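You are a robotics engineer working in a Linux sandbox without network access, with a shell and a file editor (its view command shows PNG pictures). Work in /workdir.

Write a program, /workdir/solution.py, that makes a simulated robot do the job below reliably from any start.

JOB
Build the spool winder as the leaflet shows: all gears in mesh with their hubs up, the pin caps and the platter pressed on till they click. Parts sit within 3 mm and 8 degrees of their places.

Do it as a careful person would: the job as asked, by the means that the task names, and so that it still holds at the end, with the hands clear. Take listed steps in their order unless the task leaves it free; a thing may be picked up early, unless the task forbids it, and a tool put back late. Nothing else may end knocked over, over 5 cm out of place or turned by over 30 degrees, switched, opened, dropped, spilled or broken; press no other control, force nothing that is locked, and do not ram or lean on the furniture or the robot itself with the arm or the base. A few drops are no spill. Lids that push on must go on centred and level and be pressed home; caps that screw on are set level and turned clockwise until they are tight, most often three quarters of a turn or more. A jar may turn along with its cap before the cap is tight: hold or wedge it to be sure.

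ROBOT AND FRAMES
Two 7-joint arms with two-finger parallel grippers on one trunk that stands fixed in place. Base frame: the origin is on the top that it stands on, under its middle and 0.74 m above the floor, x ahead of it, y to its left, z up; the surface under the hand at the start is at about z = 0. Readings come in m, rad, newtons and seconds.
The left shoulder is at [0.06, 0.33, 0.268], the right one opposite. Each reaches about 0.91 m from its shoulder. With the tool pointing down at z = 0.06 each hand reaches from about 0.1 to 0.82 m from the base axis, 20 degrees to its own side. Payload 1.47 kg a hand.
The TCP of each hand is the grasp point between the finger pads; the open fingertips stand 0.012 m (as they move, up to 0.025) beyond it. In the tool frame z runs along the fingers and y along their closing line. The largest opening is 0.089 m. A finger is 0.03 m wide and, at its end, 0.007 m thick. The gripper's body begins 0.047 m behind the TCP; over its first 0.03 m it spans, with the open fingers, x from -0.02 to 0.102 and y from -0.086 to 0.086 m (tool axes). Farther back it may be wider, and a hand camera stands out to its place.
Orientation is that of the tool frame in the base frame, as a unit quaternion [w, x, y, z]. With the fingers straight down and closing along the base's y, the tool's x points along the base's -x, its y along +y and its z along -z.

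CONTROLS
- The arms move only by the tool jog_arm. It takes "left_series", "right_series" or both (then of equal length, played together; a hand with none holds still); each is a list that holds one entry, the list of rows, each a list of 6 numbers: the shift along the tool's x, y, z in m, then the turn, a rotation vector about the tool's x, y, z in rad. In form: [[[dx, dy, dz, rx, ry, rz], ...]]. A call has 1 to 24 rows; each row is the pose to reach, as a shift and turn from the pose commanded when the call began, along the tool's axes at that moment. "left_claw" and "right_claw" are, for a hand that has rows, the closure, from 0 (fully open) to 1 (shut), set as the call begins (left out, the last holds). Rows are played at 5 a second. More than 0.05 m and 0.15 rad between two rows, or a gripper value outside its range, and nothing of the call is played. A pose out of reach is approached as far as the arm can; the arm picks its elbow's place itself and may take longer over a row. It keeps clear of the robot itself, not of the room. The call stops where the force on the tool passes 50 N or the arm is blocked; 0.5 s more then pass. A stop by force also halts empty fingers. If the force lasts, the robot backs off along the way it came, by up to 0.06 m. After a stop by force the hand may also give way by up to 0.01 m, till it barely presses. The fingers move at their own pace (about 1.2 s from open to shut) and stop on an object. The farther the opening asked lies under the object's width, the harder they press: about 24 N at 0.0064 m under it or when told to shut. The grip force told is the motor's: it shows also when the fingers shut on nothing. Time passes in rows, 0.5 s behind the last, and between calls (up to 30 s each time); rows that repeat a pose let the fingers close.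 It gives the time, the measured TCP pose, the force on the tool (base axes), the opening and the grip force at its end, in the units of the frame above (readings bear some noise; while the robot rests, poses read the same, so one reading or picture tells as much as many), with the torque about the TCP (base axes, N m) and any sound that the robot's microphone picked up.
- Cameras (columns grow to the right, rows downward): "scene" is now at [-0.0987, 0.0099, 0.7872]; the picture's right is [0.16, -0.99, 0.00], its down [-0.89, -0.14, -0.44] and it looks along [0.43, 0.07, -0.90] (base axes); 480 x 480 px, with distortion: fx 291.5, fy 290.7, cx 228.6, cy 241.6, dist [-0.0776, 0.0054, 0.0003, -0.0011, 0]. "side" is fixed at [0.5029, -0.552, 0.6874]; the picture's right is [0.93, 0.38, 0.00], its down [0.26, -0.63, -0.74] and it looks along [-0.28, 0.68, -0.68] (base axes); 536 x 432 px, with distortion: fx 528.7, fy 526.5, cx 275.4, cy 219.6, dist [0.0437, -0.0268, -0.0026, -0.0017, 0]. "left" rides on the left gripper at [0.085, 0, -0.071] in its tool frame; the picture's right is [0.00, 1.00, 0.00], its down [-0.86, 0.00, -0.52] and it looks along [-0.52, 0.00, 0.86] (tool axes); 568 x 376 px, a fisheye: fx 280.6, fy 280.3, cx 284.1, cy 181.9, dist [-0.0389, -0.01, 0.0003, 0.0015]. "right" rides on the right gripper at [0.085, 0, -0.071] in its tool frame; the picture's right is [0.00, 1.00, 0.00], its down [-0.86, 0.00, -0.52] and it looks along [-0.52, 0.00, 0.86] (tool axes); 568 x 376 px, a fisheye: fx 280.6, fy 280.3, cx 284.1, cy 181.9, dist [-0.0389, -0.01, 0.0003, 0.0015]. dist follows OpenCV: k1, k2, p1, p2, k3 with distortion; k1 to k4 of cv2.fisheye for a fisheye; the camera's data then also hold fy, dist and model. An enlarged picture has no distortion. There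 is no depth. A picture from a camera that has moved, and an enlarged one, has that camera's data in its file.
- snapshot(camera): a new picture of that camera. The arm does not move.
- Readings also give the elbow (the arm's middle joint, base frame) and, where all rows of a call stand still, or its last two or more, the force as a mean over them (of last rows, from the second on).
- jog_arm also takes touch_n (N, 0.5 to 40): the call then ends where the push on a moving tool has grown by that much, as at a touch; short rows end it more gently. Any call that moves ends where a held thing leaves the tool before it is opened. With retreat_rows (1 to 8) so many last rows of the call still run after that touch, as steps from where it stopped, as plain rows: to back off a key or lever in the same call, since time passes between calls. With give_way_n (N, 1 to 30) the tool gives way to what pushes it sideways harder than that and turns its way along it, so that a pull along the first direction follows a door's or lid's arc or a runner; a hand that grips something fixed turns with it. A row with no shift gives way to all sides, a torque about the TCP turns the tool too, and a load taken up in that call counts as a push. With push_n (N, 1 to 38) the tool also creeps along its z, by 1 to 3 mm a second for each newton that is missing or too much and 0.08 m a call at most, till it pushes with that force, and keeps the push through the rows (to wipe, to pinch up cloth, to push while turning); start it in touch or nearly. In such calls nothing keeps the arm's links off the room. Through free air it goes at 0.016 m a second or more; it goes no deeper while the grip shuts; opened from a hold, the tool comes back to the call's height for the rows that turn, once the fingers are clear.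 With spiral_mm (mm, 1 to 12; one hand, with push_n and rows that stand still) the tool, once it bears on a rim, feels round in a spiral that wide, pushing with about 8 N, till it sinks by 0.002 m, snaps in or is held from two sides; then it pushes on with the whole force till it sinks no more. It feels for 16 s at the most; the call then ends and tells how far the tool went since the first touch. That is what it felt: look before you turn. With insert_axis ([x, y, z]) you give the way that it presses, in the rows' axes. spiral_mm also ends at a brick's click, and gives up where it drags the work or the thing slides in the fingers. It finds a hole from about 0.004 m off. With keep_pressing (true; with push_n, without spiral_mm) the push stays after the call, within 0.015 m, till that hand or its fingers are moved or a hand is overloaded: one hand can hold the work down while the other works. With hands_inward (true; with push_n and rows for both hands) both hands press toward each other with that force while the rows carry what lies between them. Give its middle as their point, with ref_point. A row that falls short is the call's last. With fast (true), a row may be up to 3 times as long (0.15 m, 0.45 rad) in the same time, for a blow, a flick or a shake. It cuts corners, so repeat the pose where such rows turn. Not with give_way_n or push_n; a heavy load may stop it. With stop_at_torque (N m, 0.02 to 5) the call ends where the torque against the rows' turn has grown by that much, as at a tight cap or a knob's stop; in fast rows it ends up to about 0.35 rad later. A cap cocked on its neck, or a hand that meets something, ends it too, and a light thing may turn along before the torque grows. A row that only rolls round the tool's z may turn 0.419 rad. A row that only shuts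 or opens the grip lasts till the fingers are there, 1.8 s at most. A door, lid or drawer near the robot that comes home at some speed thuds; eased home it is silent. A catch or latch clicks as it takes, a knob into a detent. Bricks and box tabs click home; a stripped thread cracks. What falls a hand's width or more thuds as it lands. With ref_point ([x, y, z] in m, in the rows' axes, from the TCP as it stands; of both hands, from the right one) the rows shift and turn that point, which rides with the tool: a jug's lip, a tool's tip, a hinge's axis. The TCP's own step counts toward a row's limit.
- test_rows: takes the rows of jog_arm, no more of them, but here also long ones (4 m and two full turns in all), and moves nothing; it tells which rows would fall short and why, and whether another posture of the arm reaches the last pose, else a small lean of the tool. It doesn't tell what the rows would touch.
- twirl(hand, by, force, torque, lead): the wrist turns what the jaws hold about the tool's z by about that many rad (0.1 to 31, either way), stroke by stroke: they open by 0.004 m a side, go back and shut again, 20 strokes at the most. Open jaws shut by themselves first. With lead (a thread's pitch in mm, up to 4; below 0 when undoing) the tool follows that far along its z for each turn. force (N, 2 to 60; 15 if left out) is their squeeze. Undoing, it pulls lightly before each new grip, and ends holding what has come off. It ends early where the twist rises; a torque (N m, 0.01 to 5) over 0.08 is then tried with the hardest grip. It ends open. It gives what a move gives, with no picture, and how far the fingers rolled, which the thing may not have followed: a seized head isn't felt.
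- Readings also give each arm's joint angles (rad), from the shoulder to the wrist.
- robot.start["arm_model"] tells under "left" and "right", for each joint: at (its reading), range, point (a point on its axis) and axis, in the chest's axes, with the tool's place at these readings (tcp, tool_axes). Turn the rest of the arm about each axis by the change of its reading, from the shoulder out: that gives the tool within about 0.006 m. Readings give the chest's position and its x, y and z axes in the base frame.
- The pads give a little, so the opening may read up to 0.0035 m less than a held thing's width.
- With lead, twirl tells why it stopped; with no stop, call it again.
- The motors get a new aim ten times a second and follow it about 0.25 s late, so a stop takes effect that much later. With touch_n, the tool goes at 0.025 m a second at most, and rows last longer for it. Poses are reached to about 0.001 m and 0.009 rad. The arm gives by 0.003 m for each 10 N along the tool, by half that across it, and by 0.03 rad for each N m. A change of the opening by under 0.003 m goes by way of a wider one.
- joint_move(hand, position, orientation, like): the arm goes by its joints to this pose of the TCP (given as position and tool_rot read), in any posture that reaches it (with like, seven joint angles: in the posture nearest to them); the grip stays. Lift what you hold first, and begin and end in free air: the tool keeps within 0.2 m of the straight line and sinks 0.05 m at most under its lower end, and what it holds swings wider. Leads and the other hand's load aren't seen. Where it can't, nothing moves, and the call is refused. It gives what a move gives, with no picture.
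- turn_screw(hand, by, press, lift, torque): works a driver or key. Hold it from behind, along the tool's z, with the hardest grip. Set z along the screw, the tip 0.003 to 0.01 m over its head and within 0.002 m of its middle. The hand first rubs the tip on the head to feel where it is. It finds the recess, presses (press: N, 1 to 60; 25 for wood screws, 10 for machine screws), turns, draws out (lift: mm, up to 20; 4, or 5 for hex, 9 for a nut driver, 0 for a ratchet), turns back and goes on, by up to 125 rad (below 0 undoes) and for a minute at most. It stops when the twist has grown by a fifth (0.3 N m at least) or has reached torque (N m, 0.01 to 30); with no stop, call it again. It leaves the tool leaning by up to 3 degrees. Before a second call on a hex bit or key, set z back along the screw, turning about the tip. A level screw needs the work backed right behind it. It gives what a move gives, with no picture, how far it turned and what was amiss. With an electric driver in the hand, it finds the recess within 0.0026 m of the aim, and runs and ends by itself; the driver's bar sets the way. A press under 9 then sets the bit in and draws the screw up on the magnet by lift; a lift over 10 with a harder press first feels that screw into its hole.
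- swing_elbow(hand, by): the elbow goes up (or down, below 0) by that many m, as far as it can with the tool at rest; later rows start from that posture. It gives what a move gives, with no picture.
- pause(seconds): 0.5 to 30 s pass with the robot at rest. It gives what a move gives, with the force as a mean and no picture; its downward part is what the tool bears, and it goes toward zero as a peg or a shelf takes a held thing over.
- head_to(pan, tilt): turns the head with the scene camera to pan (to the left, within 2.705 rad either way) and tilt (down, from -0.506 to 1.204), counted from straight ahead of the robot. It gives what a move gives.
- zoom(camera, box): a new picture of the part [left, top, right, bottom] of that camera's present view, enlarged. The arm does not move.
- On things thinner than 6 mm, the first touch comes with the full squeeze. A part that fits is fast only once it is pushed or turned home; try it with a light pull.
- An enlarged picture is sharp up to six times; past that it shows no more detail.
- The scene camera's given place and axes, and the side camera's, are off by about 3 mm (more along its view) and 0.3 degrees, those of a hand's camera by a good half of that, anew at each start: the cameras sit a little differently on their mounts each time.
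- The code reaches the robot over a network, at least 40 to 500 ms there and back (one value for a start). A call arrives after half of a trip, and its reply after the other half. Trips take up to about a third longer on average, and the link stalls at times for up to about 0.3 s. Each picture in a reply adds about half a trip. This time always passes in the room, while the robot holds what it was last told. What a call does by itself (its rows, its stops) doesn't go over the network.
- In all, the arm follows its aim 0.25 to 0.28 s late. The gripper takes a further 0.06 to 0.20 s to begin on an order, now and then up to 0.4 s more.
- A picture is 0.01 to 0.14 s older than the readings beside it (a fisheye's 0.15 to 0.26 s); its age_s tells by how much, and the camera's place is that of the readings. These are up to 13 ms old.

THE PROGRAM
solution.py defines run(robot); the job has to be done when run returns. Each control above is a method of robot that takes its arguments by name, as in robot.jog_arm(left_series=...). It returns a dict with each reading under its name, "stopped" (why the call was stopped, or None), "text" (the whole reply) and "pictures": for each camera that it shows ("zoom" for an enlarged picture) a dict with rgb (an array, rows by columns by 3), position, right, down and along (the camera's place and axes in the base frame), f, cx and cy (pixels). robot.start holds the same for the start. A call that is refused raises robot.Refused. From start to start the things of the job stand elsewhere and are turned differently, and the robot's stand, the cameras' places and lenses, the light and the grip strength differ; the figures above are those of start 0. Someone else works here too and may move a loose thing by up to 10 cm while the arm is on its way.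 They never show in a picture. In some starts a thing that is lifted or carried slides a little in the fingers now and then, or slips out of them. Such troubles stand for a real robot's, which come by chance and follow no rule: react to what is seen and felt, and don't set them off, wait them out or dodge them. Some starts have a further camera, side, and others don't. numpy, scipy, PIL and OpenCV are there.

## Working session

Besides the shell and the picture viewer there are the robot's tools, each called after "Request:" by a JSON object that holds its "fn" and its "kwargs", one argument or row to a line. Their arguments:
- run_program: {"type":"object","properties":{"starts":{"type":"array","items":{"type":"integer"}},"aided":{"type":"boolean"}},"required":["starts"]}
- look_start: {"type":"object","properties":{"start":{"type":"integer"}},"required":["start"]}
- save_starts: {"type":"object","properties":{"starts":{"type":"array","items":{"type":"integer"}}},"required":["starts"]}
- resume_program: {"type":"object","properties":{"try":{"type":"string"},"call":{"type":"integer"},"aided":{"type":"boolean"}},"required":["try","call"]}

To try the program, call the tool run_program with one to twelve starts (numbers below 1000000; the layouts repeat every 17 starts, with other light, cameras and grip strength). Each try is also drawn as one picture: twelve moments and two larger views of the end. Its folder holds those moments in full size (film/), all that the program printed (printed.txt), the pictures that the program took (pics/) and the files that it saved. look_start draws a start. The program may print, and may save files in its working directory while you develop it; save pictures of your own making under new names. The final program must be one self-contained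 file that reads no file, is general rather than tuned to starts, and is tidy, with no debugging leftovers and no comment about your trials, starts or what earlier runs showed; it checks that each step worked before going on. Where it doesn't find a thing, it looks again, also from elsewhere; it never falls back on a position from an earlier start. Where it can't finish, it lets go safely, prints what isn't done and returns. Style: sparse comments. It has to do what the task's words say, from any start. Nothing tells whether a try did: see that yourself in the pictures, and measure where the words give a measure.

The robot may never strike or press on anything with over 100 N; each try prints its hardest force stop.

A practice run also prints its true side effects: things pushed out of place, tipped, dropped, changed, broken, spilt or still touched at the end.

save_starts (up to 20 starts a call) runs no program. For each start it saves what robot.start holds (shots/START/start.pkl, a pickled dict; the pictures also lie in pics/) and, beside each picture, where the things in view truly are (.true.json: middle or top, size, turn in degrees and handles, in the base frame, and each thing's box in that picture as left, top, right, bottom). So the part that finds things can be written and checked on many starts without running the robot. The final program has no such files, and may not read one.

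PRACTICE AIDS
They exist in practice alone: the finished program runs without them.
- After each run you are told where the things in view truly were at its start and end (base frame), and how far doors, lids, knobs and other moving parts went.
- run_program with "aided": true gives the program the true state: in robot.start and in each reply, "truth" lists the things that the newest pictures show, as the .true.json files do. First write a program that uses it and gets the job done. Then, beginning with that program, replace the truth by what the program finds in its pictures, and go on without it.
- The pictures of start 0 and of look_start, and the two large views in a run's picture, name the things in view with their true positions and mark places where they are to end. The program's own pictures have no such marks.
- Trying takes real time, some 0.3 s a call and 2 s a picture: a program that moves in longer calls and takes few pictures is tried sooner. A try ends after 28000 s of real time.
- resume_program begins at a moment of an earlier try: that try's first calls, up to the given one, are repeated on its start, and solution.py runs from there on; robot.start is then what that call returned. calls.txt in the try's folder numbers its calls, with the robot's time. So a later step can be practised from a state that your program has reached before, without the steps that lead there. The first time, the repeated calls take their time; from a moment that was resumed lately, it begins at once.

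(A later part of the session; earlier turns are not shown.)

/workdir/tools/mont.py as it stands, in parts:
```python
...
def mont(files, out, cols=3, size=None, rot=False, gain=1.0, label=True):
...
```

View /workdir/v/a.png

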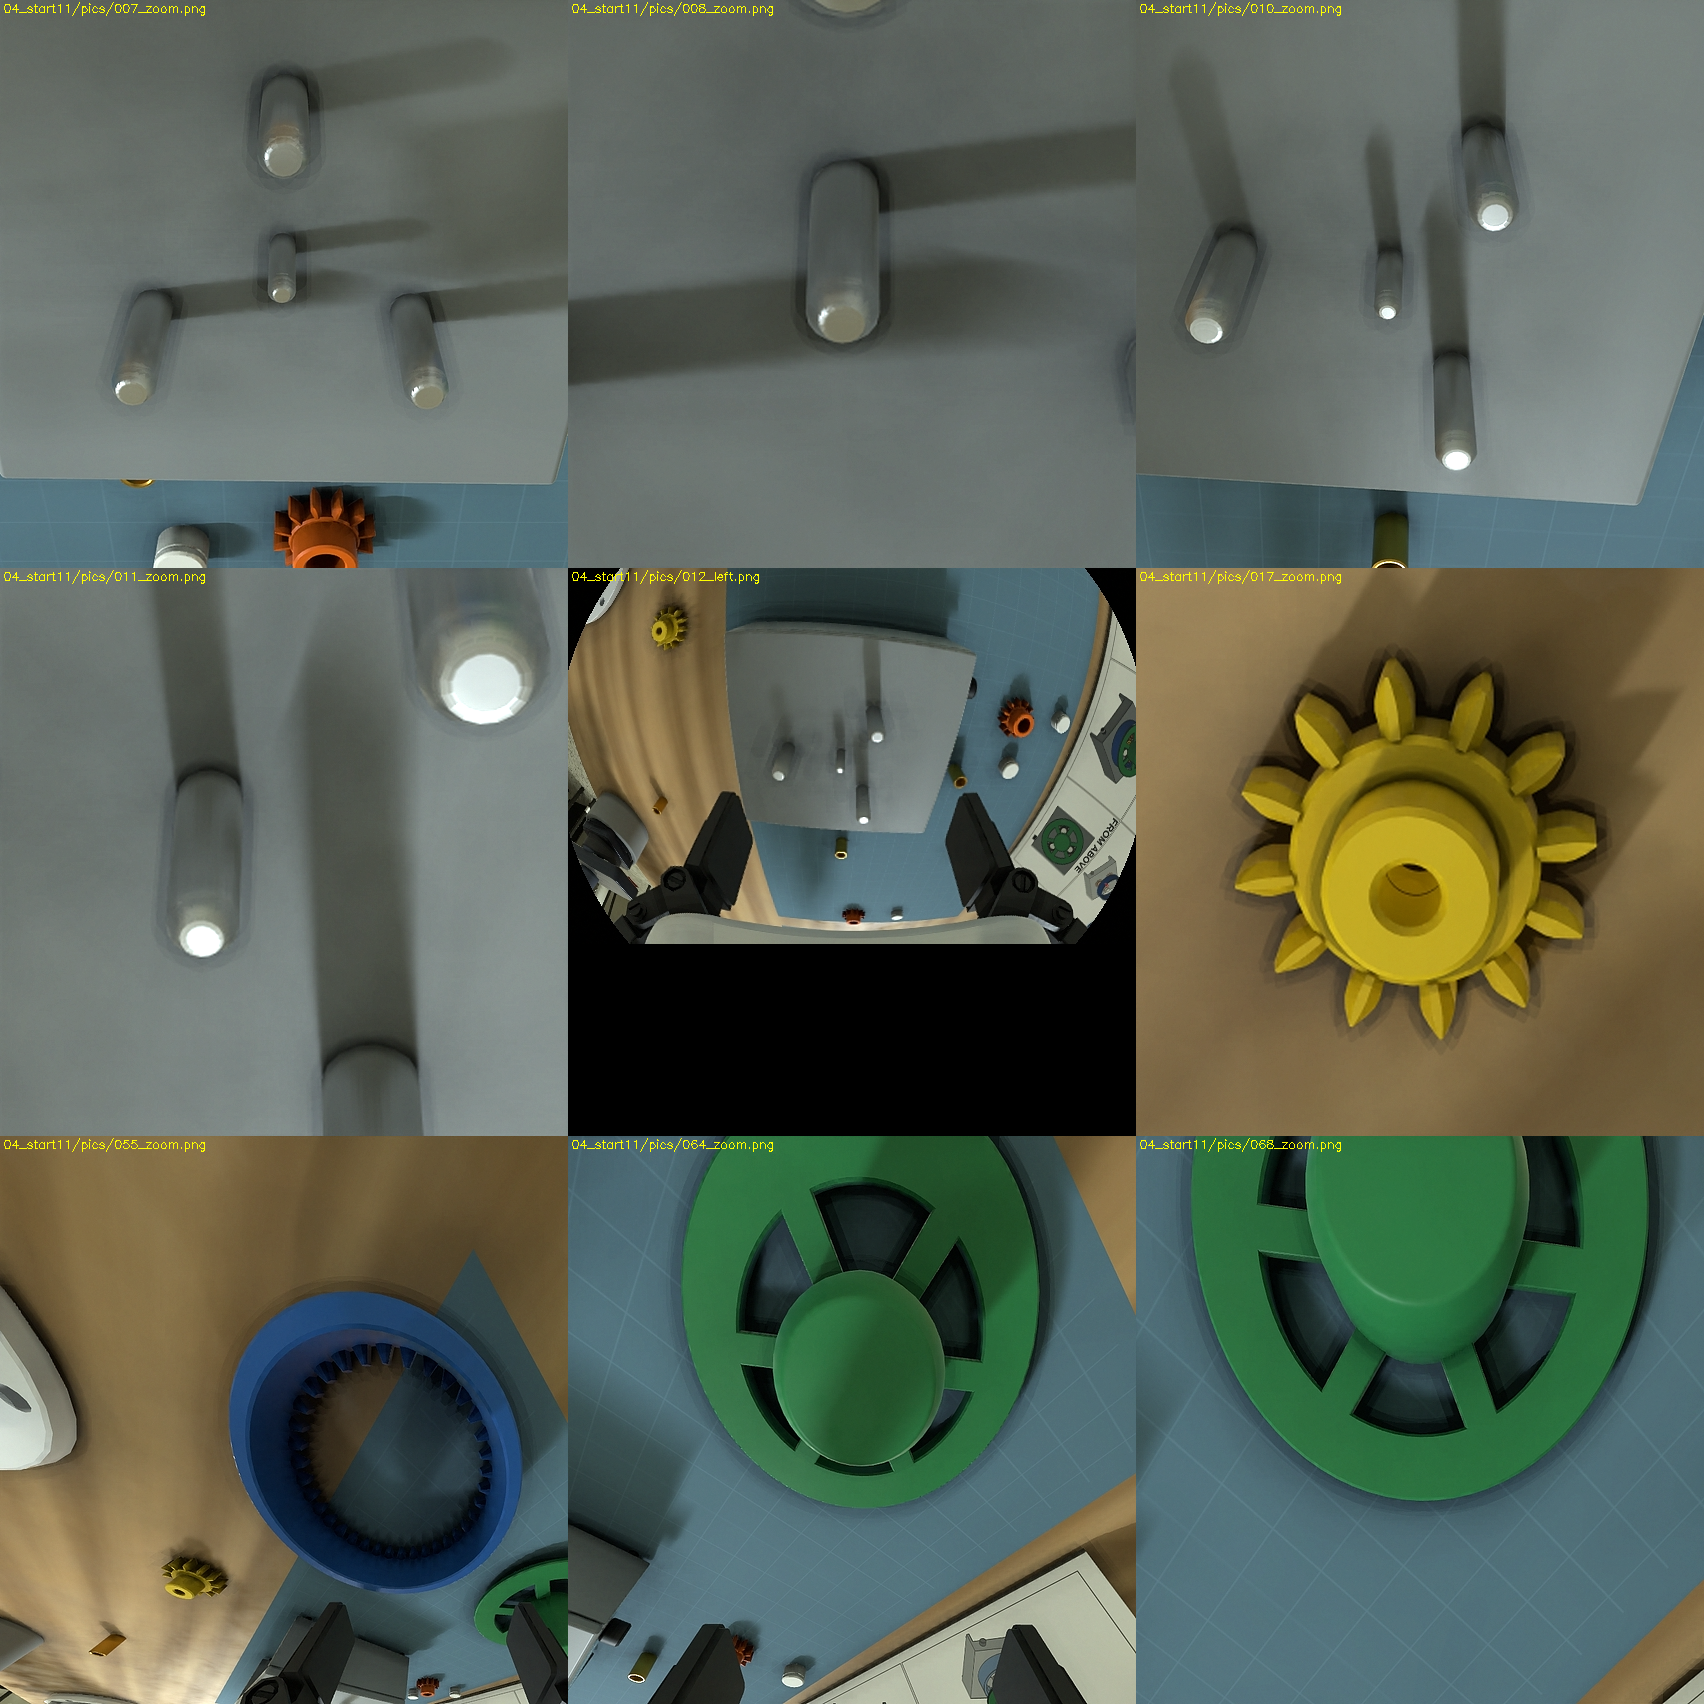

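View /workdir/runs/004_start11/film.png

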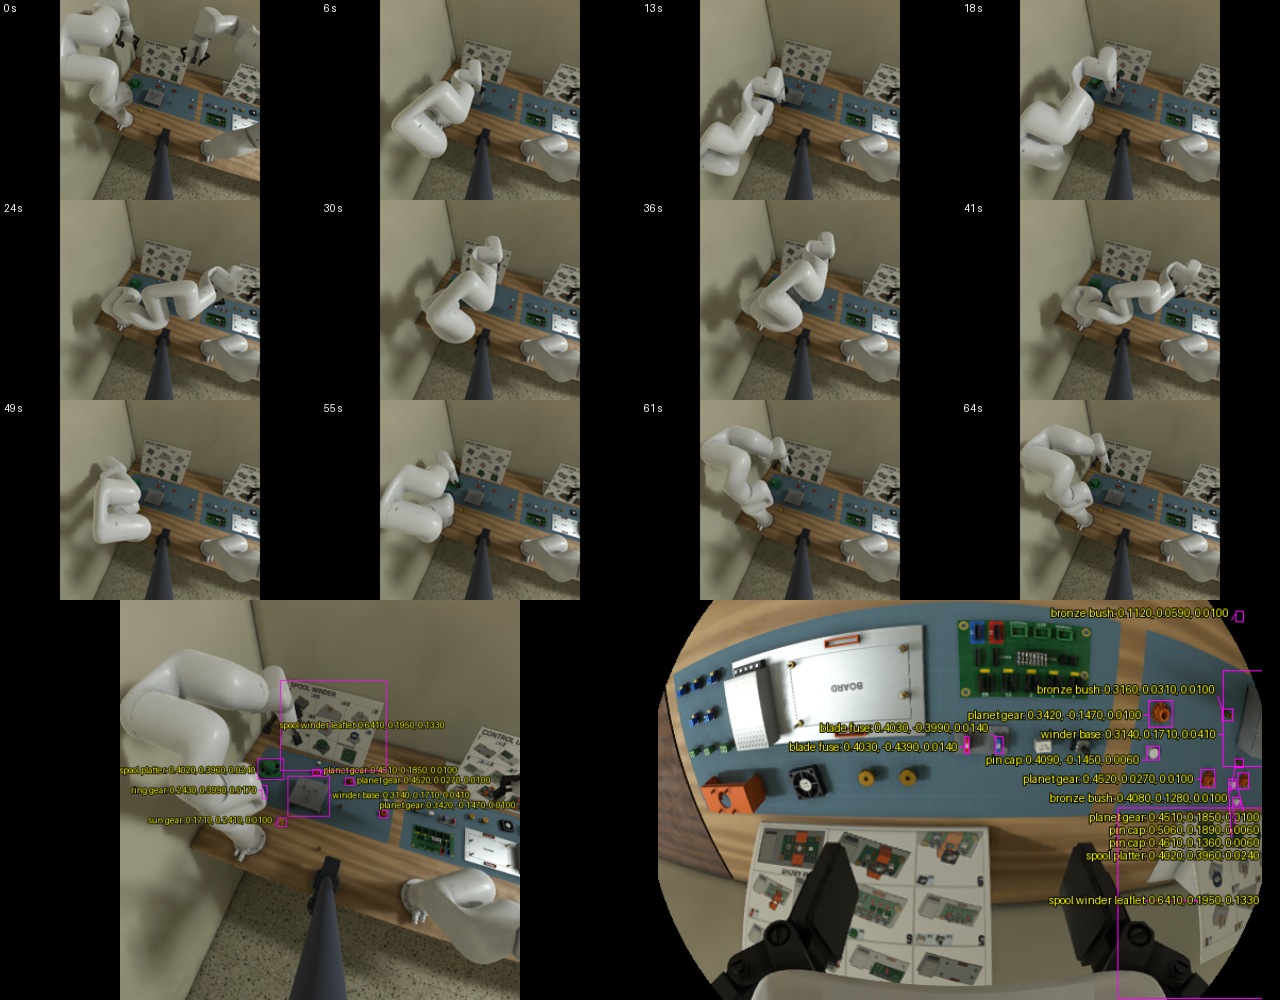

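```bash
cd /workdir; python3 -c "import torch" ; python3 -c "import sklearn"; python3 -c "import matplotlib; print('mpl')"; python3 -c "import numba"; which gcc g++; python3 --version; cat > tools/kin0.py <<'EOF'
import pickle,numpy as np
from scipy.spatial.transform import Rotation as Rot
np.set_printoptions(precision=4,suppress=True,linewidth=150)
def fk(m,q):
    R=np.eye(3);t=np.zeros(3);P=[];A=[]
    for i in range(7):
        a=np.array(m['axis'][i]);a/=np.linalg.norm(a);p=np.array(m['point'][i])
        P.append(R@p+t);A.append(R@a)
        Ri=Rot.from_rotvec(a*(q[i]-m['at'][i])).as_matrix()
        t=R@(p-Ri@p)+t;R=R@Ri
    return R@m['tcp']+t,R@np.array(m['tool_axes']).T,np.array(P),np.array(A)
if __name__=="__main__":
  for s,side in((0,'right'),(5,'right'),(0,'left'),(12,'left')):
    st=pickle.load(open(f'/workdir/shots/{s}/start.pkl','rb'))
    p,R,P,A=fk(st['arm_model'][side],np.zeros(7))
    print(s,side,p,R.T.ravel());print(np.hstack([P,A]))
EOF
python3 tools/kin0.py
```

```text
Python 3.13.15
0 right [-0.041  -0.3299  0.8823] [-1.     -0.0001 -0.      0.0001 -1.      0.     -0.      0.      1.    ]
[[ 0.06   -0.33    0.      0.      0.      1.    ]
 [ 0.06   -0.33    0.      0.      1.      0.    ]
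 [ 0.06   -0.33    0.2931  0.0001 -0.      1.    ]
 [ 0.1125 -0.33    0.293  -0.      1.     -0.0001]
 [ 0.035  -0.3299  0.6356  0.      0.      1.    ]
 [ 0.035  -0.3299  0.6356 -0.0001  1.      0.    ]
 [-0.041  -0.33    0.7325 -0.      0.      1.    ]]
5 right [-0.0409 -0.33    0.8823] [-1.      0.0001  0.0001 -0.0001 -1.     -0.      0.0001 -0.      1.    ]
[[ 0.06   -0.33    0.      0.      0.      1.    ]
 [ 0.06   -0.33    0.     -0.      1.      0.    ]
 [ 0.06   -0.33    0.293   0.     -0.      1.    ]
 [ 0.1126 -0.33    0.293  -0.      1.     -0.    ]
 [ 0.0351 -0.33    0.6355  0.0001  0.0001  1.    ]
 [ 0.0351 -0.33    0.6355  0.      1.     -0.0001]
 [-0.0409 -0.33    0.7325  0.0001 -0.      1.    ]]
0 left [-0.0409  0.33    0.8823] [-1.     -0.     -0.      0.     -1.     -0.0001 -0.     -0.0001  1.    ]
[[ 0.06    0.33    0.      0.      0.     -1.    ]
 [ 0.06    0.33    0.     -0.      1.      0.    ]
 [ 0.06    0.33    0.293  -0.      0.     -1.    ]
 [ 0.1125  0.33    0.293  -0.      1.     -0.    ]
 [ 0.035   0.33    0.6355 -0.      0.     -1.    ]
 [ 0.035   0.33    0.6355 -0.      1.      0.    ]
 [-0.041   0.33    0.7325  0.      0.0001 -1.    ]]
12 left [-0.0407  0.3301  0.8823] [-1.      0.0001  0.0001 -0.0001 -1.      0.0001  0.0001  0.0001  1.    ]
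[[ 0.06    0.33    0.      0.      0.     -1.    ]
 [ 0.06    0.33    0.      0.0001  1.      0.    ]
 [ 0.06    0.33    0.2931  0.     -0.     -1.    ]
 [ 0.1126  0.33    0.293   0.0001  1.     -0.    ]
 [ 0.0351  0.33    0.6355 -0.0001 -0.     -1.    ]
 [ 0.0351  0.33    0.6355  0.0001  1.     -0.    ]
 [-0.0408  0.33    0.7325 -0.0001 -0.0001 -1.    ]]Traceback (most recent call last):
  File "<string>", line 1, in <module>
    import torch
ModuleNotFoundError: No module named 'torch'
Traceback (most recent call last):
  File "<string>", line 1, in <module>
    import sklearn
ModuleNotFoundError: No module named 'sklearn'
Traceback (most recent call last):
  File "<string>", line 1, in <module>
    import matplotlib; print('mpl')
    ^^^^^^^^^^^^^^^^^
ModuleNotFoundError: No module named 'matplotlib'
Traceback (most recent call last):
  File "<string>", line 1, in <module>
    import numba
ModuleNotFoundError: No module named 'numba'
which: no gcc in (/usr/local/sbin:/usr/local/bin:/usr/sbin:/usr/bin:/sbin:/bin)
which: no g++ in (/usr/local/sbin:/usr/local/bin:/usr/sbin:/usr/bin:/sbin:/bin)
```

```bash
cd /workdir; cat > tools/cam.py <<'EOF'
import json,numpy as np,cv2
def load(f):
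    d=json.load(open(f.replace('.png','.json'))); d['rgb']=cv2.imread(f)[...,::-1].copy(); return d
def proj(d,P):
    C=np.array([d['right'],d['down'],d['along']]); v=(np.asarray(P,float)-d['position'])@C.T
    x,y,z=v[...,0],v[...,1],v[...,2]
    if d.get('model')=='fisheye':
        r=np.hypot(x,y)+1e-12;t=np.arctan2(r,z);k=d['dist'];s=t*(1+k[0]*t**2+k[1]*t**4+k[2]*t**6+k[3]*t**8)/r;x=x*s;y=y*s
    else:
        x=x/z;y=y/z
        if d.get('model')=='radial':
            k1,k2,p1,p2,k3=d['dist'];r=x*x+y*y;s=1+k1*r+k2*r*r
            x,y=x*s+2*p1*x*y+p2*(r+2*x*x),y*s+p1*(r+2*y*y)+2*p2*x*y
    return np.stack([d['f']*x+d['cx'],d.get('fy',d['f'])*y+d['cy']],-1)
def ortho(d,x0,x1,y0,y1,res,z=0):
    X,Y=np.meshgrid(np.arange(x1,x0,-res),np.arange(y1,y0,-res),indexing='ij')
    uv=proj(d,np.stack([X,Y,X*0+z],-1)).astype(np.float32)
    return cv2.remap(d['rgb'],uv[...,0],uv[...,1],cv2.INTER_LINEAR)
EOF
cd tools; python3 - <<'EOF'
from cam import *; from mont import mont
ims=[]
for s,c in((12,'scene'),(0,'left'),(8,'side'),(5,'left'),(3,'scene'),(3,'side')):
    d=load(f'../shots/{s}/pics/000_{c}.png'); im=ortho(d,-.2,.9,-.5,.9,.0025)[...,::-1].copy()
    for x in np.arange(-.2,.9,.1):
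        v=int((.9-x)/.0025);cv2.line(im,(0,v),(600,v),(0,255,255),1) if 0 else None;cv2.putText(im,'%.1f'%x,(0,v),0,.35,(0,255,255))
        for y in np.arange(-.5,.9,.1):
            u=int((.9-y)/.0025);cv2.circle(im,(u,v),1,(0,0,255),-1);cv2.putText(im,'%.1f'%y,(u-8,10),0,.35,(0,255,255))
    ims.append(im)
mont(ims,'../v/a.png',3,gain=1.3)
EOF
```

```text
(no output)
```

View /workdir/v/a.png

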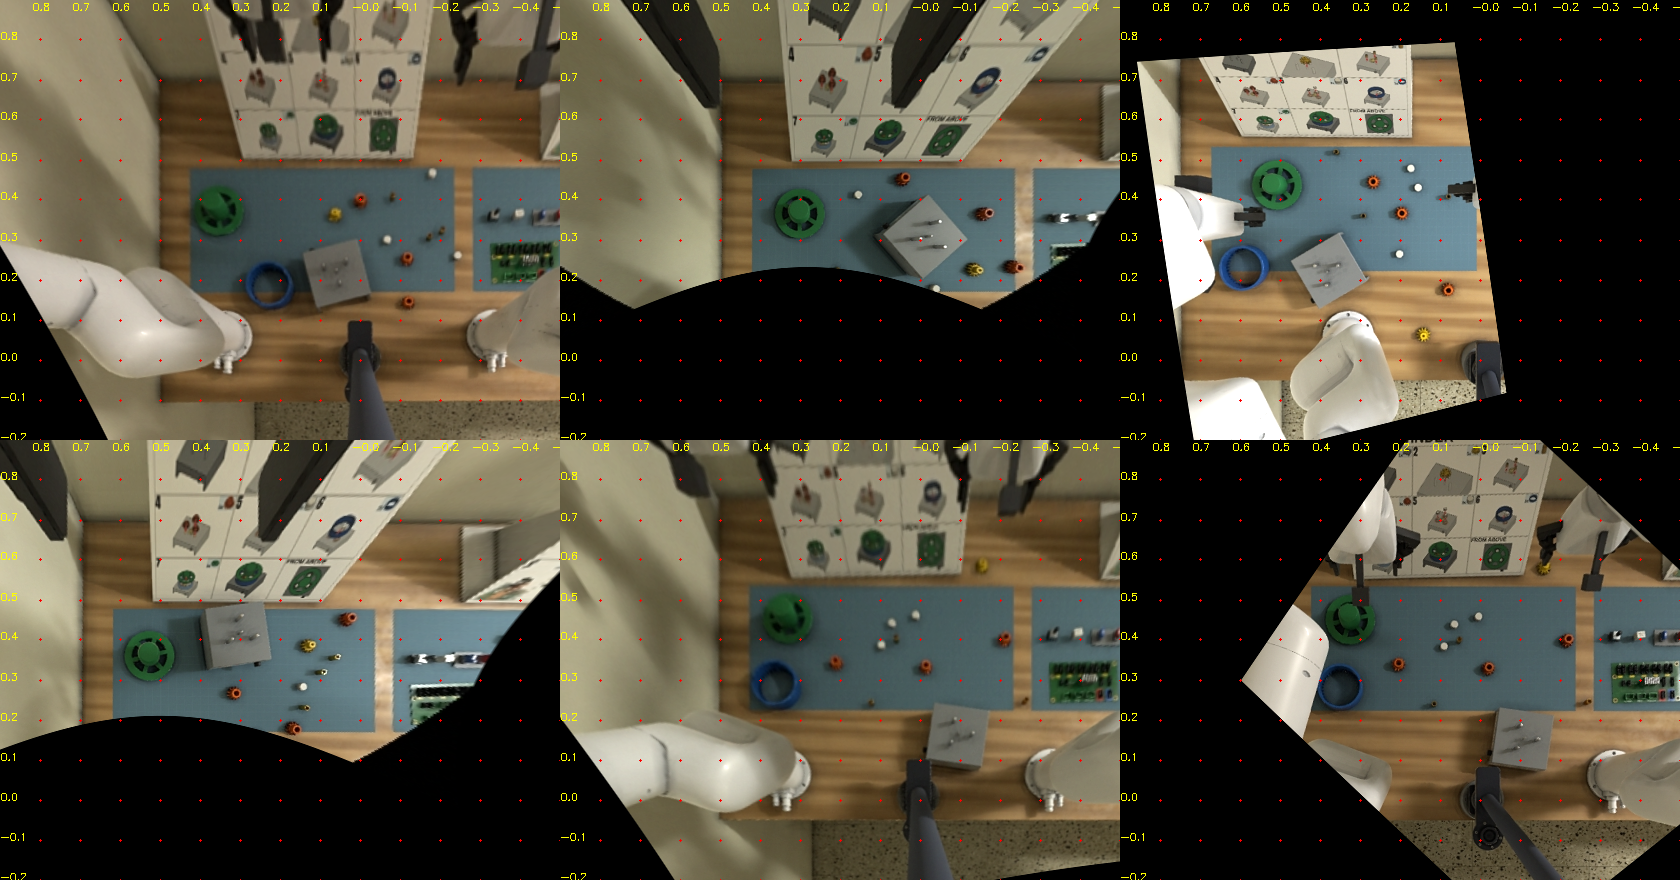

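```bash
cd /workdir
cat > exp/lib1.py <<'EOF'
import numpy as np, cv2, pickle, time
from scipy.spatial.transform import Rotation as Rot
np.set_printoptions(precision=4, suppress=True, linewidth=170)
LIM = np.array([[-3.05433, 3.05433], [-2.02458, 2.05949], [-3.05433, 3.05433], [-0.05236, 3.15905], [-3.05433, 3.05433], [-1.65806, 3.10669], [-3.05433, 3.05433]])
def rz(a): return Rot.from_rotvec([0, 0, a]).as_matrix()
def ry(a): return Rot.from_rotvec([0, a, 0]).as_matrix()
def rx(a): return Rot.from_rotvec([a, 0, 0]).as_matrix()
def wrap(a): return (a + np.pi) % (2 * np.pi) - np.pi
def down(yaw, pitch=0): return rz(yaw) @ np.diag([1., -1, -1]) @ ry(pitch)
UP = np.array([.0525, 0, .293]); FO = np.array([-.0775, 0, .3425]); HA = np.array([-.076, 0, .2468])
def ik(side, p, R, q7):
    S = np.array([.06, .33 if side == "left" else -.33, .268])
    R6 = R @ rz(np.pi - q7); w = p - R6 @ HA - S
    c = (w @ w - UP @ UP - FO @ FO) / 2 / np.linalg.norm(UP) / np.linalg.norm(FO)
    if abs(c) > 1: return []
    q4 = np.arccos(c) + np.arctan2(UP[0], UP[2]) - np.arctan2(FO[0], FO[2])
    d = ry(-q4) @ UP + FO; v = R6.T @ w; c = d[2] / np.hypot(v[0], v[2])
    if abs(c) > 1: return []
    out = []
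    for sg in (1, -1):
        q6 = wrap(np.arctan2(-v[0], v[2]) + sg * np.arccos(c)); u = ry(q6) @ v
        q5 = wrap(np.arctan2(d[1], d[0]) - np.arctan2(u[1], u[0]))
        R3 = R6 @ ry(-q6) @ rz(-q5) @ ry(-q4)
        for s2 in (1, -1):
            q = np.array([np.arctan2(s2 * R3[1, 2], s2 * R3[0, 2]), s2 * np.arccos(R3[2, 2]), np.arctan2(s2 * R3[2, 1], -s2 * R3[2, 0]), q4, q5, q6, wrap(q7)])
            if (q > LIM[:, 0]).all() and (q < LIM[:, 1]).all(): out.append(q)
    return out
LOG = []
class H:
    def __init__(s, robot, side):
        s.robot, s.side, s.r = robot, side, robot.start
        s.sg = np.array([-1, 1, -1, 1, -1, 1, -1]) if side == "left" else np.ones(7)
        s.S = np.array([.06, .33 if side == "left" else -.33, .268])
    def pose(s):
        q = s.r[s.side + "_tool_rot"]
        return np.array(s.r[s.side + "_position"]), Rot.from_quat([*q[1:], q[0]]).as_matrix()
    @property
    def p(s): return s.pose()[0]
    @property
    def R(s): return s.pose()[1]
    @property
    def q(s): return np.array(s.r[s.side + "_joint angles"]) * s.sg
    def az(s, p): return np.arctan2(p[1] - s.S[1], p[0] - s.S[0])
    def say(s, tag, p, R):
        pm, Rm = s.pose()
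        print(tag, "t=%.1f" % s.r["time_s"], s.side[0], pm, "err", np.round((pm - p) * 1e3, 1), np.round(Rot.from_matrix(R.T @ Rm).as_rotvec(), 3), "F", s.r[s.side + "_contact_force"], "T", s.r[s.side + "_ft_torque"], "w", s.r[s.side + "_gripper_width"], s.r[s.side + "_finger_force"], s.r["stopped"], np.round(s.q, 2), {k: v for k, v in s.r.items() if not k.startswith(("left", "right", "chest", "head")) and k not in ("text", "truth", "pictures", "stopped", "time_s")} or "")
    def jm(s, p, R, phi=0):
        p = np.array(p, float)
        yaw = np.arctan2(R[0, 1], -R[1, 1])
        qs = ik(s.side, p, R, s.az(p) + phi - yaw)
        if not qs: print("no ik", p); return False
        q = min(qs, key=lambda q: abs(q[2]) + abs(q[1]))
        x = Rot.from_matrix(R).as_quat()
        try:
            s.r = s.robot.joint_move(hand=s.side, position=p.tolist(), orientation=[x[3], *x[:3]], like=(q * s.sg).tolist())
        except s.robot.Refused as e:
            print("refused", p, np.round(q, 2), e); return False
        s.say("jm", p, R)
        if abs(q - s.q).max() > .03: print("    wanted", np.round(q, 2))
        return True
    def rows(s, p, R, step=0.04, turn=0.14):
        d = s.R.T @ (np.array(p) - s.p); w = Rot.from_matrix(s.R.T @ R).as_rotvec()
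        n = int(max(1, np.ceil(np.linalg.norm(d) / step), np.ceil(np.linalg.norm(w) / turn)))
        return [[float(v) for v in (*(d * k / n), *(w * k / n))] for k in range(1, n + 1)]
    def jog(s, rows, claw=None, **kw):
        kw[s.side + "_series"] = [rows]
        if claw is not None: kw[s.side + "_claw"] = claw
        s.r = s.robot.jog_arm(**kw); return s.r
    def go(s, p, R=None, claw=None, step=0.04, hold=0, **kw):
        R = s.R if R is None else R
        rows = s.rows(p, R, step); rows += [rows[-1]] * hold
        s.jog(rows, claw, **kw); s.say("go", p, R); return s.r
    def grip(s, w, n=1):
        p, R = s.pose(); s.jog([[0.] * 6] * n, float(np.clip(1 - w / .089, 0, 1))); s.say("grip %.3f" % w, p, R)
    def cam(s):
        p, R = s.pose(); a = np.radians(31.2)
        return p + R @ [0.085, 0, -0.071], R @ np.array([[0, 1, 0], [-np.cos(a), 0, -np.sin(a)], [-np.sin(a), 0, np.cos(a)]]).T
    def zoom(s, pt, half, tag=""):
        c, C = s.cam(); v = C.T @ (np.array(pt) - c)
        r = np.hypot(v[0], v[1]); th = np.arctan2(r, v[2]); td = th * (1 - 0.0389 * th**2 - 0.01 * th**4)
        u = np.array([284.1, 181.9]) + 280.5 * td * v[:2] / max(r, 1e-9); h = 280.5 * half / np.linalg.norm(v)
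        box = [int(max(0, u[0] - h)), int(max(0, u[1] - h)), int(min(568, u[0] + h)), int(min(376, u[1] + h))]
        try: r = s.robot.zoom(camera=s.side, box=box)
        except s.robot.Refused as e: print("zoom refused", box, e); return
        d = dict(r["pictures"]["zoom"]); d.update(tag=tag, side=s.side, p=s.p, R=s.R, q=s.q, w=s.r[s.side + "_gripper_width"], pt=np.array(pt), rd={k: v for k, v in r.items() if k not in ("pictures", "text")}); LOG.append(d)
        return r
def things(robot, name): return [t for t in robot.start["truth"] if t["name"] == name]
def run(robot):
    try: main(robot)
    finally: pickle.dump(LOG, open("log.pkl", "wb"))
EOF
cat exp/lib1.py > solution.py; cat >> solution.py <<'EOF'
def main(robot):
    L = H(robot, "left"); R = H(robot, "right")
    R.jm([0.35, -0.45, 0.3], down(1.5))
    b = np.array(things(robot, "winder base")[0]["centre"])
    for yaw in (-2.8, -1.7, -0.6, 0.5, 1.6):
        L.jm([b[0], b[1], 0.16], down(yaw))
        L.go(L.p, down(yaw), hold=1)
        L.zoom([b[0], b[1], 0.05], 0.10, "basefar")
        for k in range(3): L.go([b[0], b[1], 0.115], down(yaw))
        L.zoom([b[0], b[1], 0.07], 0.042, "base")
    print(LOG[-1]["rd"].keys())
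    for n, z, half in (("spool platter", 0.09, 0.075),):
        c = np.array(things(robot, n)[0]["centre"])
        for yaw, off in ((-1.6, 0), (-1.6, -0.04), (-2.5, 0.03)):
            e = np.array([np.cos(yaw), np.sin(yaw), 0]) * off
            L.go([*L.p[:2], 0.16]); L.jm([c[0], c[1], 0.16] + e, down(yaw)); L.go([c[0], c[1], z] + e, hold=1); L.zoom(c, half, n)
        L.go([*L.p[:2], 0.16])
        L.jm([c[0]+.0, c[1] - 0.10, 0.1], down(-1.6, -0.7)); L.go([c[0], c[1] - 0.10, 0.03], hold=1); L.zoom(c, half, n); L.go([*L.p[:2], 0.16])
    c = np.array(things(robot, "ring gear")[0]["centre"])
    for yaw, off in ((0, 0.03), (-1.2, 0.05)):
        e = np.array([np.cos(yaw), np.sin(yaw), 0]) * off
        L.jm([c[0], c[1], 0.14] + e, down(yaw), 1.0); L.go([c[0], c[1], 0.07] + e, hold=1); L.zoom(c, 0.068, "ring gear"); L.go([*L.p[:2], 0.16])
    L.jm([0.4, 0.33, 0.5], down(-1.5))
    for yaw in (-0.6, 1.0, 2.6):
        R.jm([b[0], b[1], 0.16], down(yaw))
        for k in range(2): R.go([b[0], b[1], 0.115], down(yaw))
        R.zoom([b[0], b[1], 0.07], 0.042, "base"); R.go([*R.p[:2], 0.16])
    for n, c, half in (("sun gear", [.171, .241, .01], 0.024), ("planet gear", [.342, -.147, .01], 0.024), ("bronze bush", [.316, .031, .01], 0.02), ("pin cap", [.409, -.145, .006], 0.02)):
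        c = np.array(c)
        for yaw, off, pitch in ((-1.2, 0, 0), (-1.2, -0.04, 0), (-1.4, 0.05, -0.5)):
            if n == "sun gear" and off < 0: off = -0.02
            e = np.array([np.cos(yaw), np.sin(yaw), 0]) * off
            if R.jm([c[0], c[1], 0.13] + e, down(yaw, pitch)):
                R.go([c[0], c[1], 0.05] + e, hold=1); R.zoom(c, half, n); R.go([*R.p[:2], 0.13])
    for p, yaw, pitch in (([0.05, -0.1, 0.15], -0.8, -0.5), ([0.2, -0.05, 0.1], -0.2, -0.7), ([0.15, 0.1, 0.15], 0.6, -0.5)):
        if R.jm(p, down(yaw, pitch)): R.zoom([0, 0, 0.07], 0.12, "mast")
EOF
```

```text
(no output)
```

Request:
{"fn": "run_program", "kwargs": {
  "starts": [11],
  "aided": true
}}

```text
start 11: the program ran to its end; ended at 150 s after 126 calls; force stops 0; side effects: none; picture: runs/005_start11/film.png
truly, at the start (base frame, m): winder base middle [0.314, 0.171, 0.041], turned 89.0 degrees; sun gear middle [0.171, 0.241, 0.01], turned -162.0 degrees; bronze bush middle [0.316, 0.031, 0.01], turned -164.0 degrees; planet gear middle [0.451, 0.185, 0.01], turned -77.0 degrees; bronze bush middle [0.408, 0.128, 0.01], turned -88.0 degrees; planet gear middle [0.452, 0.027, 0.01], turned -140.0 degrees; bronze bush middle [0.112, 0.059, 0.01], turned 177.0 degrees; planet gear middle [0.342, -0.147, 0.01], turned 72.0 degrees; ring gear middle [0.243, 0.399, 0.017], turned 9.0 degrees; pin cap middle [0.409, -0.145, 0.006], turned -97.0 degrees; pin cap middle [0.506, 0.189, 0.006], turned 162.0 degrees; pin cap middle [0.461, 0.136, 0.006], turned -49.0 degrees; spool platter middle [0.402, 0.396, 0.024], turned 96.0 degrees; spool winder leaflet middle [0.641, 0.195, 0.133], turned -93.0 degrees; radio module middle [0.403, -0.282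, 0.019], turned -96.0 degrees
truly, at the end (base frame, m): winder base middle [0.314, 0.171, 0.041], turned 89.0 degrees; sun gear middle [0.171, 0.241, 0.01], turned -162.0 degrees; bronze bush middle [0.316, 0.031, 0.01], turned -164.0 degrees; planet gear middle [0.451, 0.185, 0.01], turned -77.0 degrees; bronze bush middle [0.408, 0.128, 0.01], turned -88.0 degrees; planet gear middle [0.452, 0.027, 0.01], turned -140.0 degrees; bronze bush middle [0.112, 0.059, 0.01], turned 177.0 degrees; planet gear middle [0.342, -0.147, 0.01], turned 72.0 degrees; ring gear middle [0.243, 0.399, 0.017], turned 9.0 degrees; pin cap middle [0.409, -0.145, 0.006], turned -97.0 degrees; pin cap middle [0.506, 0.189, 0.006], turned 162.0 degrees; pin cap middle [0.461, 0.136, 0.006], turned -49.0 degrees; spool platter middle [0.408, 0.399, 0.024], turned 97.0 degrees
0.2, 0.4, 0.1] T [0.02, 0.04, -0.04] w 0.0887 0.0 None [ 2.44 -0.5  -1.84  2.69 -0.13  0.12  2.05] 
go t=129.0 r [ 0.3244 -0.0194  0.1308] err [-0.5 -0.9  0.8] [0.006 0.001 0.   ] F [-0.1, 0.1, 1.1] T [-0.03, -0.01, -0.06] w 0.0887 0.0 None [ 1.93 -0.53 -1.29  2.67 -0.17  0.39  2.18] 
jm t=131.4 r [ 0.4092 -0.1451  0.1305] err [ 0.2 -0.1  0.5] [-0.001  0.003  0.001] F [0.3, 0.0, -0.5] T [0.01, 0.03, -0.01] w 0.0887 0.2 None [ 0.49 -0.1  -0.    2.46 -0.    0.78  1.69] 
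go t=132.8 r [ 0.408  -0.1442  0.0489] err [-1.   0.8 -1.1] [0. 0. 0.] F [0.7, -1.2, 0.2] T [0.0, -0.01, -0.01] w 0.0887 0.2 None [ 0.49  0.1   0.    2.52 -0.01  0.52  1.7 ] 
go t=134.2 r [ 0.4088 -0.1427  0.1311] err [0.8 1.5 1.1] [0.003 0.001 0.002] F [-0.6, -0.9, -0.1] T [0.03, -0.02, -0.01] w 0.0887 0.0 None [ 0.48 -0.1   0.01  2.46 -0.    0.78  1.7 ] 
jm t=135.1 r [ 0.3947 -0.1079  0.1305] err [ 0.2 -0.2  0.5] [0.001 0.004 0.001] F [1.0, -0.2, 0.6] T [0.02, 0.02, -0.02] w 0.0887 0.2 None [ 0.52 -0.08  0.06  2.44  0.    0.79  1.79] 
    wanted [ 0.59 -0.08 -0.    2.44  0.    0.79  1.79]
go t=136.5 r [ 0.3957 -0.1077  0.0479] err [ 1.2  0.  -2.1] [-0.001 -0.002  0.002] F [-0.2, 0.4, 0.3] T [0.02, -0.05, 0.01] w 0.0887 0.1 None [ 0.52  0.12  0.07  2.49 -0.02  0.52  1.81] 
go t=137.9 r [ 0.396  -0.1077  0.13  ] err [0.3 0.  0. ] [ 0.003  0.001 -0.002] F [-0.3, -0.4, -0.9] T [0.0, 0.01, 0.02] w 0.0887 0.1 None [ 0.51 -0.08  0.08  2.44  0.    0.78  1.78] 
jm t=140.2 r [ 0.4172 -0.194   0.1302] err [-0.3  0.3  0.2] [ 0.004 -0.    -0.001] F [-0.6, 0.4, 0.4] T [0.01, -0.03, 0.0] w 0.0887 0.0 None [ 1.52 -0.63 -1.4   2.55 -0.18  0.72  1.7 ] 
    wanted [ 1.54 -0.68 -1.42  2.54 -0.26  0.74  1.76]
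go t=141.6 r [ 0.4172 -0.1942  0.0492] err [-0.3  0.1 -0.8] [-0.005 -0.002 -0.002] F [0.0, -0.9, 0.1] T [0.0, 0.05, -0.01] w 0.0887 0.1 None [ 1.85 -0.62 -1.8   2.58 -0.23  0.49  1.62] 
go t=142.9 r [ 0.4165 -0.1926  0.1305] err [-0.7  1.6  0.5] [0.003 0.003 0.002] F [-0.2, 0.4, -1.1] T [-0.02, 0.02, 0.03] w 0.0887 0.0 None [ 1.52 -0.62 -1.39  2.55 -0.17  0.72  1.7 ] 
no ik [ 0.05 -0.1   0.15]
jm t=147.6 r [ 0.2006 -0.0507  0.0998] err [ 0.6 -0.7 -0.2] [ 0.004  0.002 -0.001] F [-0.5, -0.6, -0.2] T [0.01, 0.02, -0.02] w 0.0887 0.1 None [-0.82  0.83  1.54  2.52 -0.26  1.02  1.27] 
    wanted [-0.81  0.87  1.54  2.51 -0.3   1.04  1.31]
jm t=149.9 r [0.1503 0.1001 0.1505] err [0.3 0.1 0.5] [0.001 0.003 0.005] F [-0.1, 0.0, 0.1] T [-0.02, 0.0, 0.0] w 0.0887 0.0 None [ 0.41  0.45  0.92  1.89 -0.02  1.34  0.76]
```

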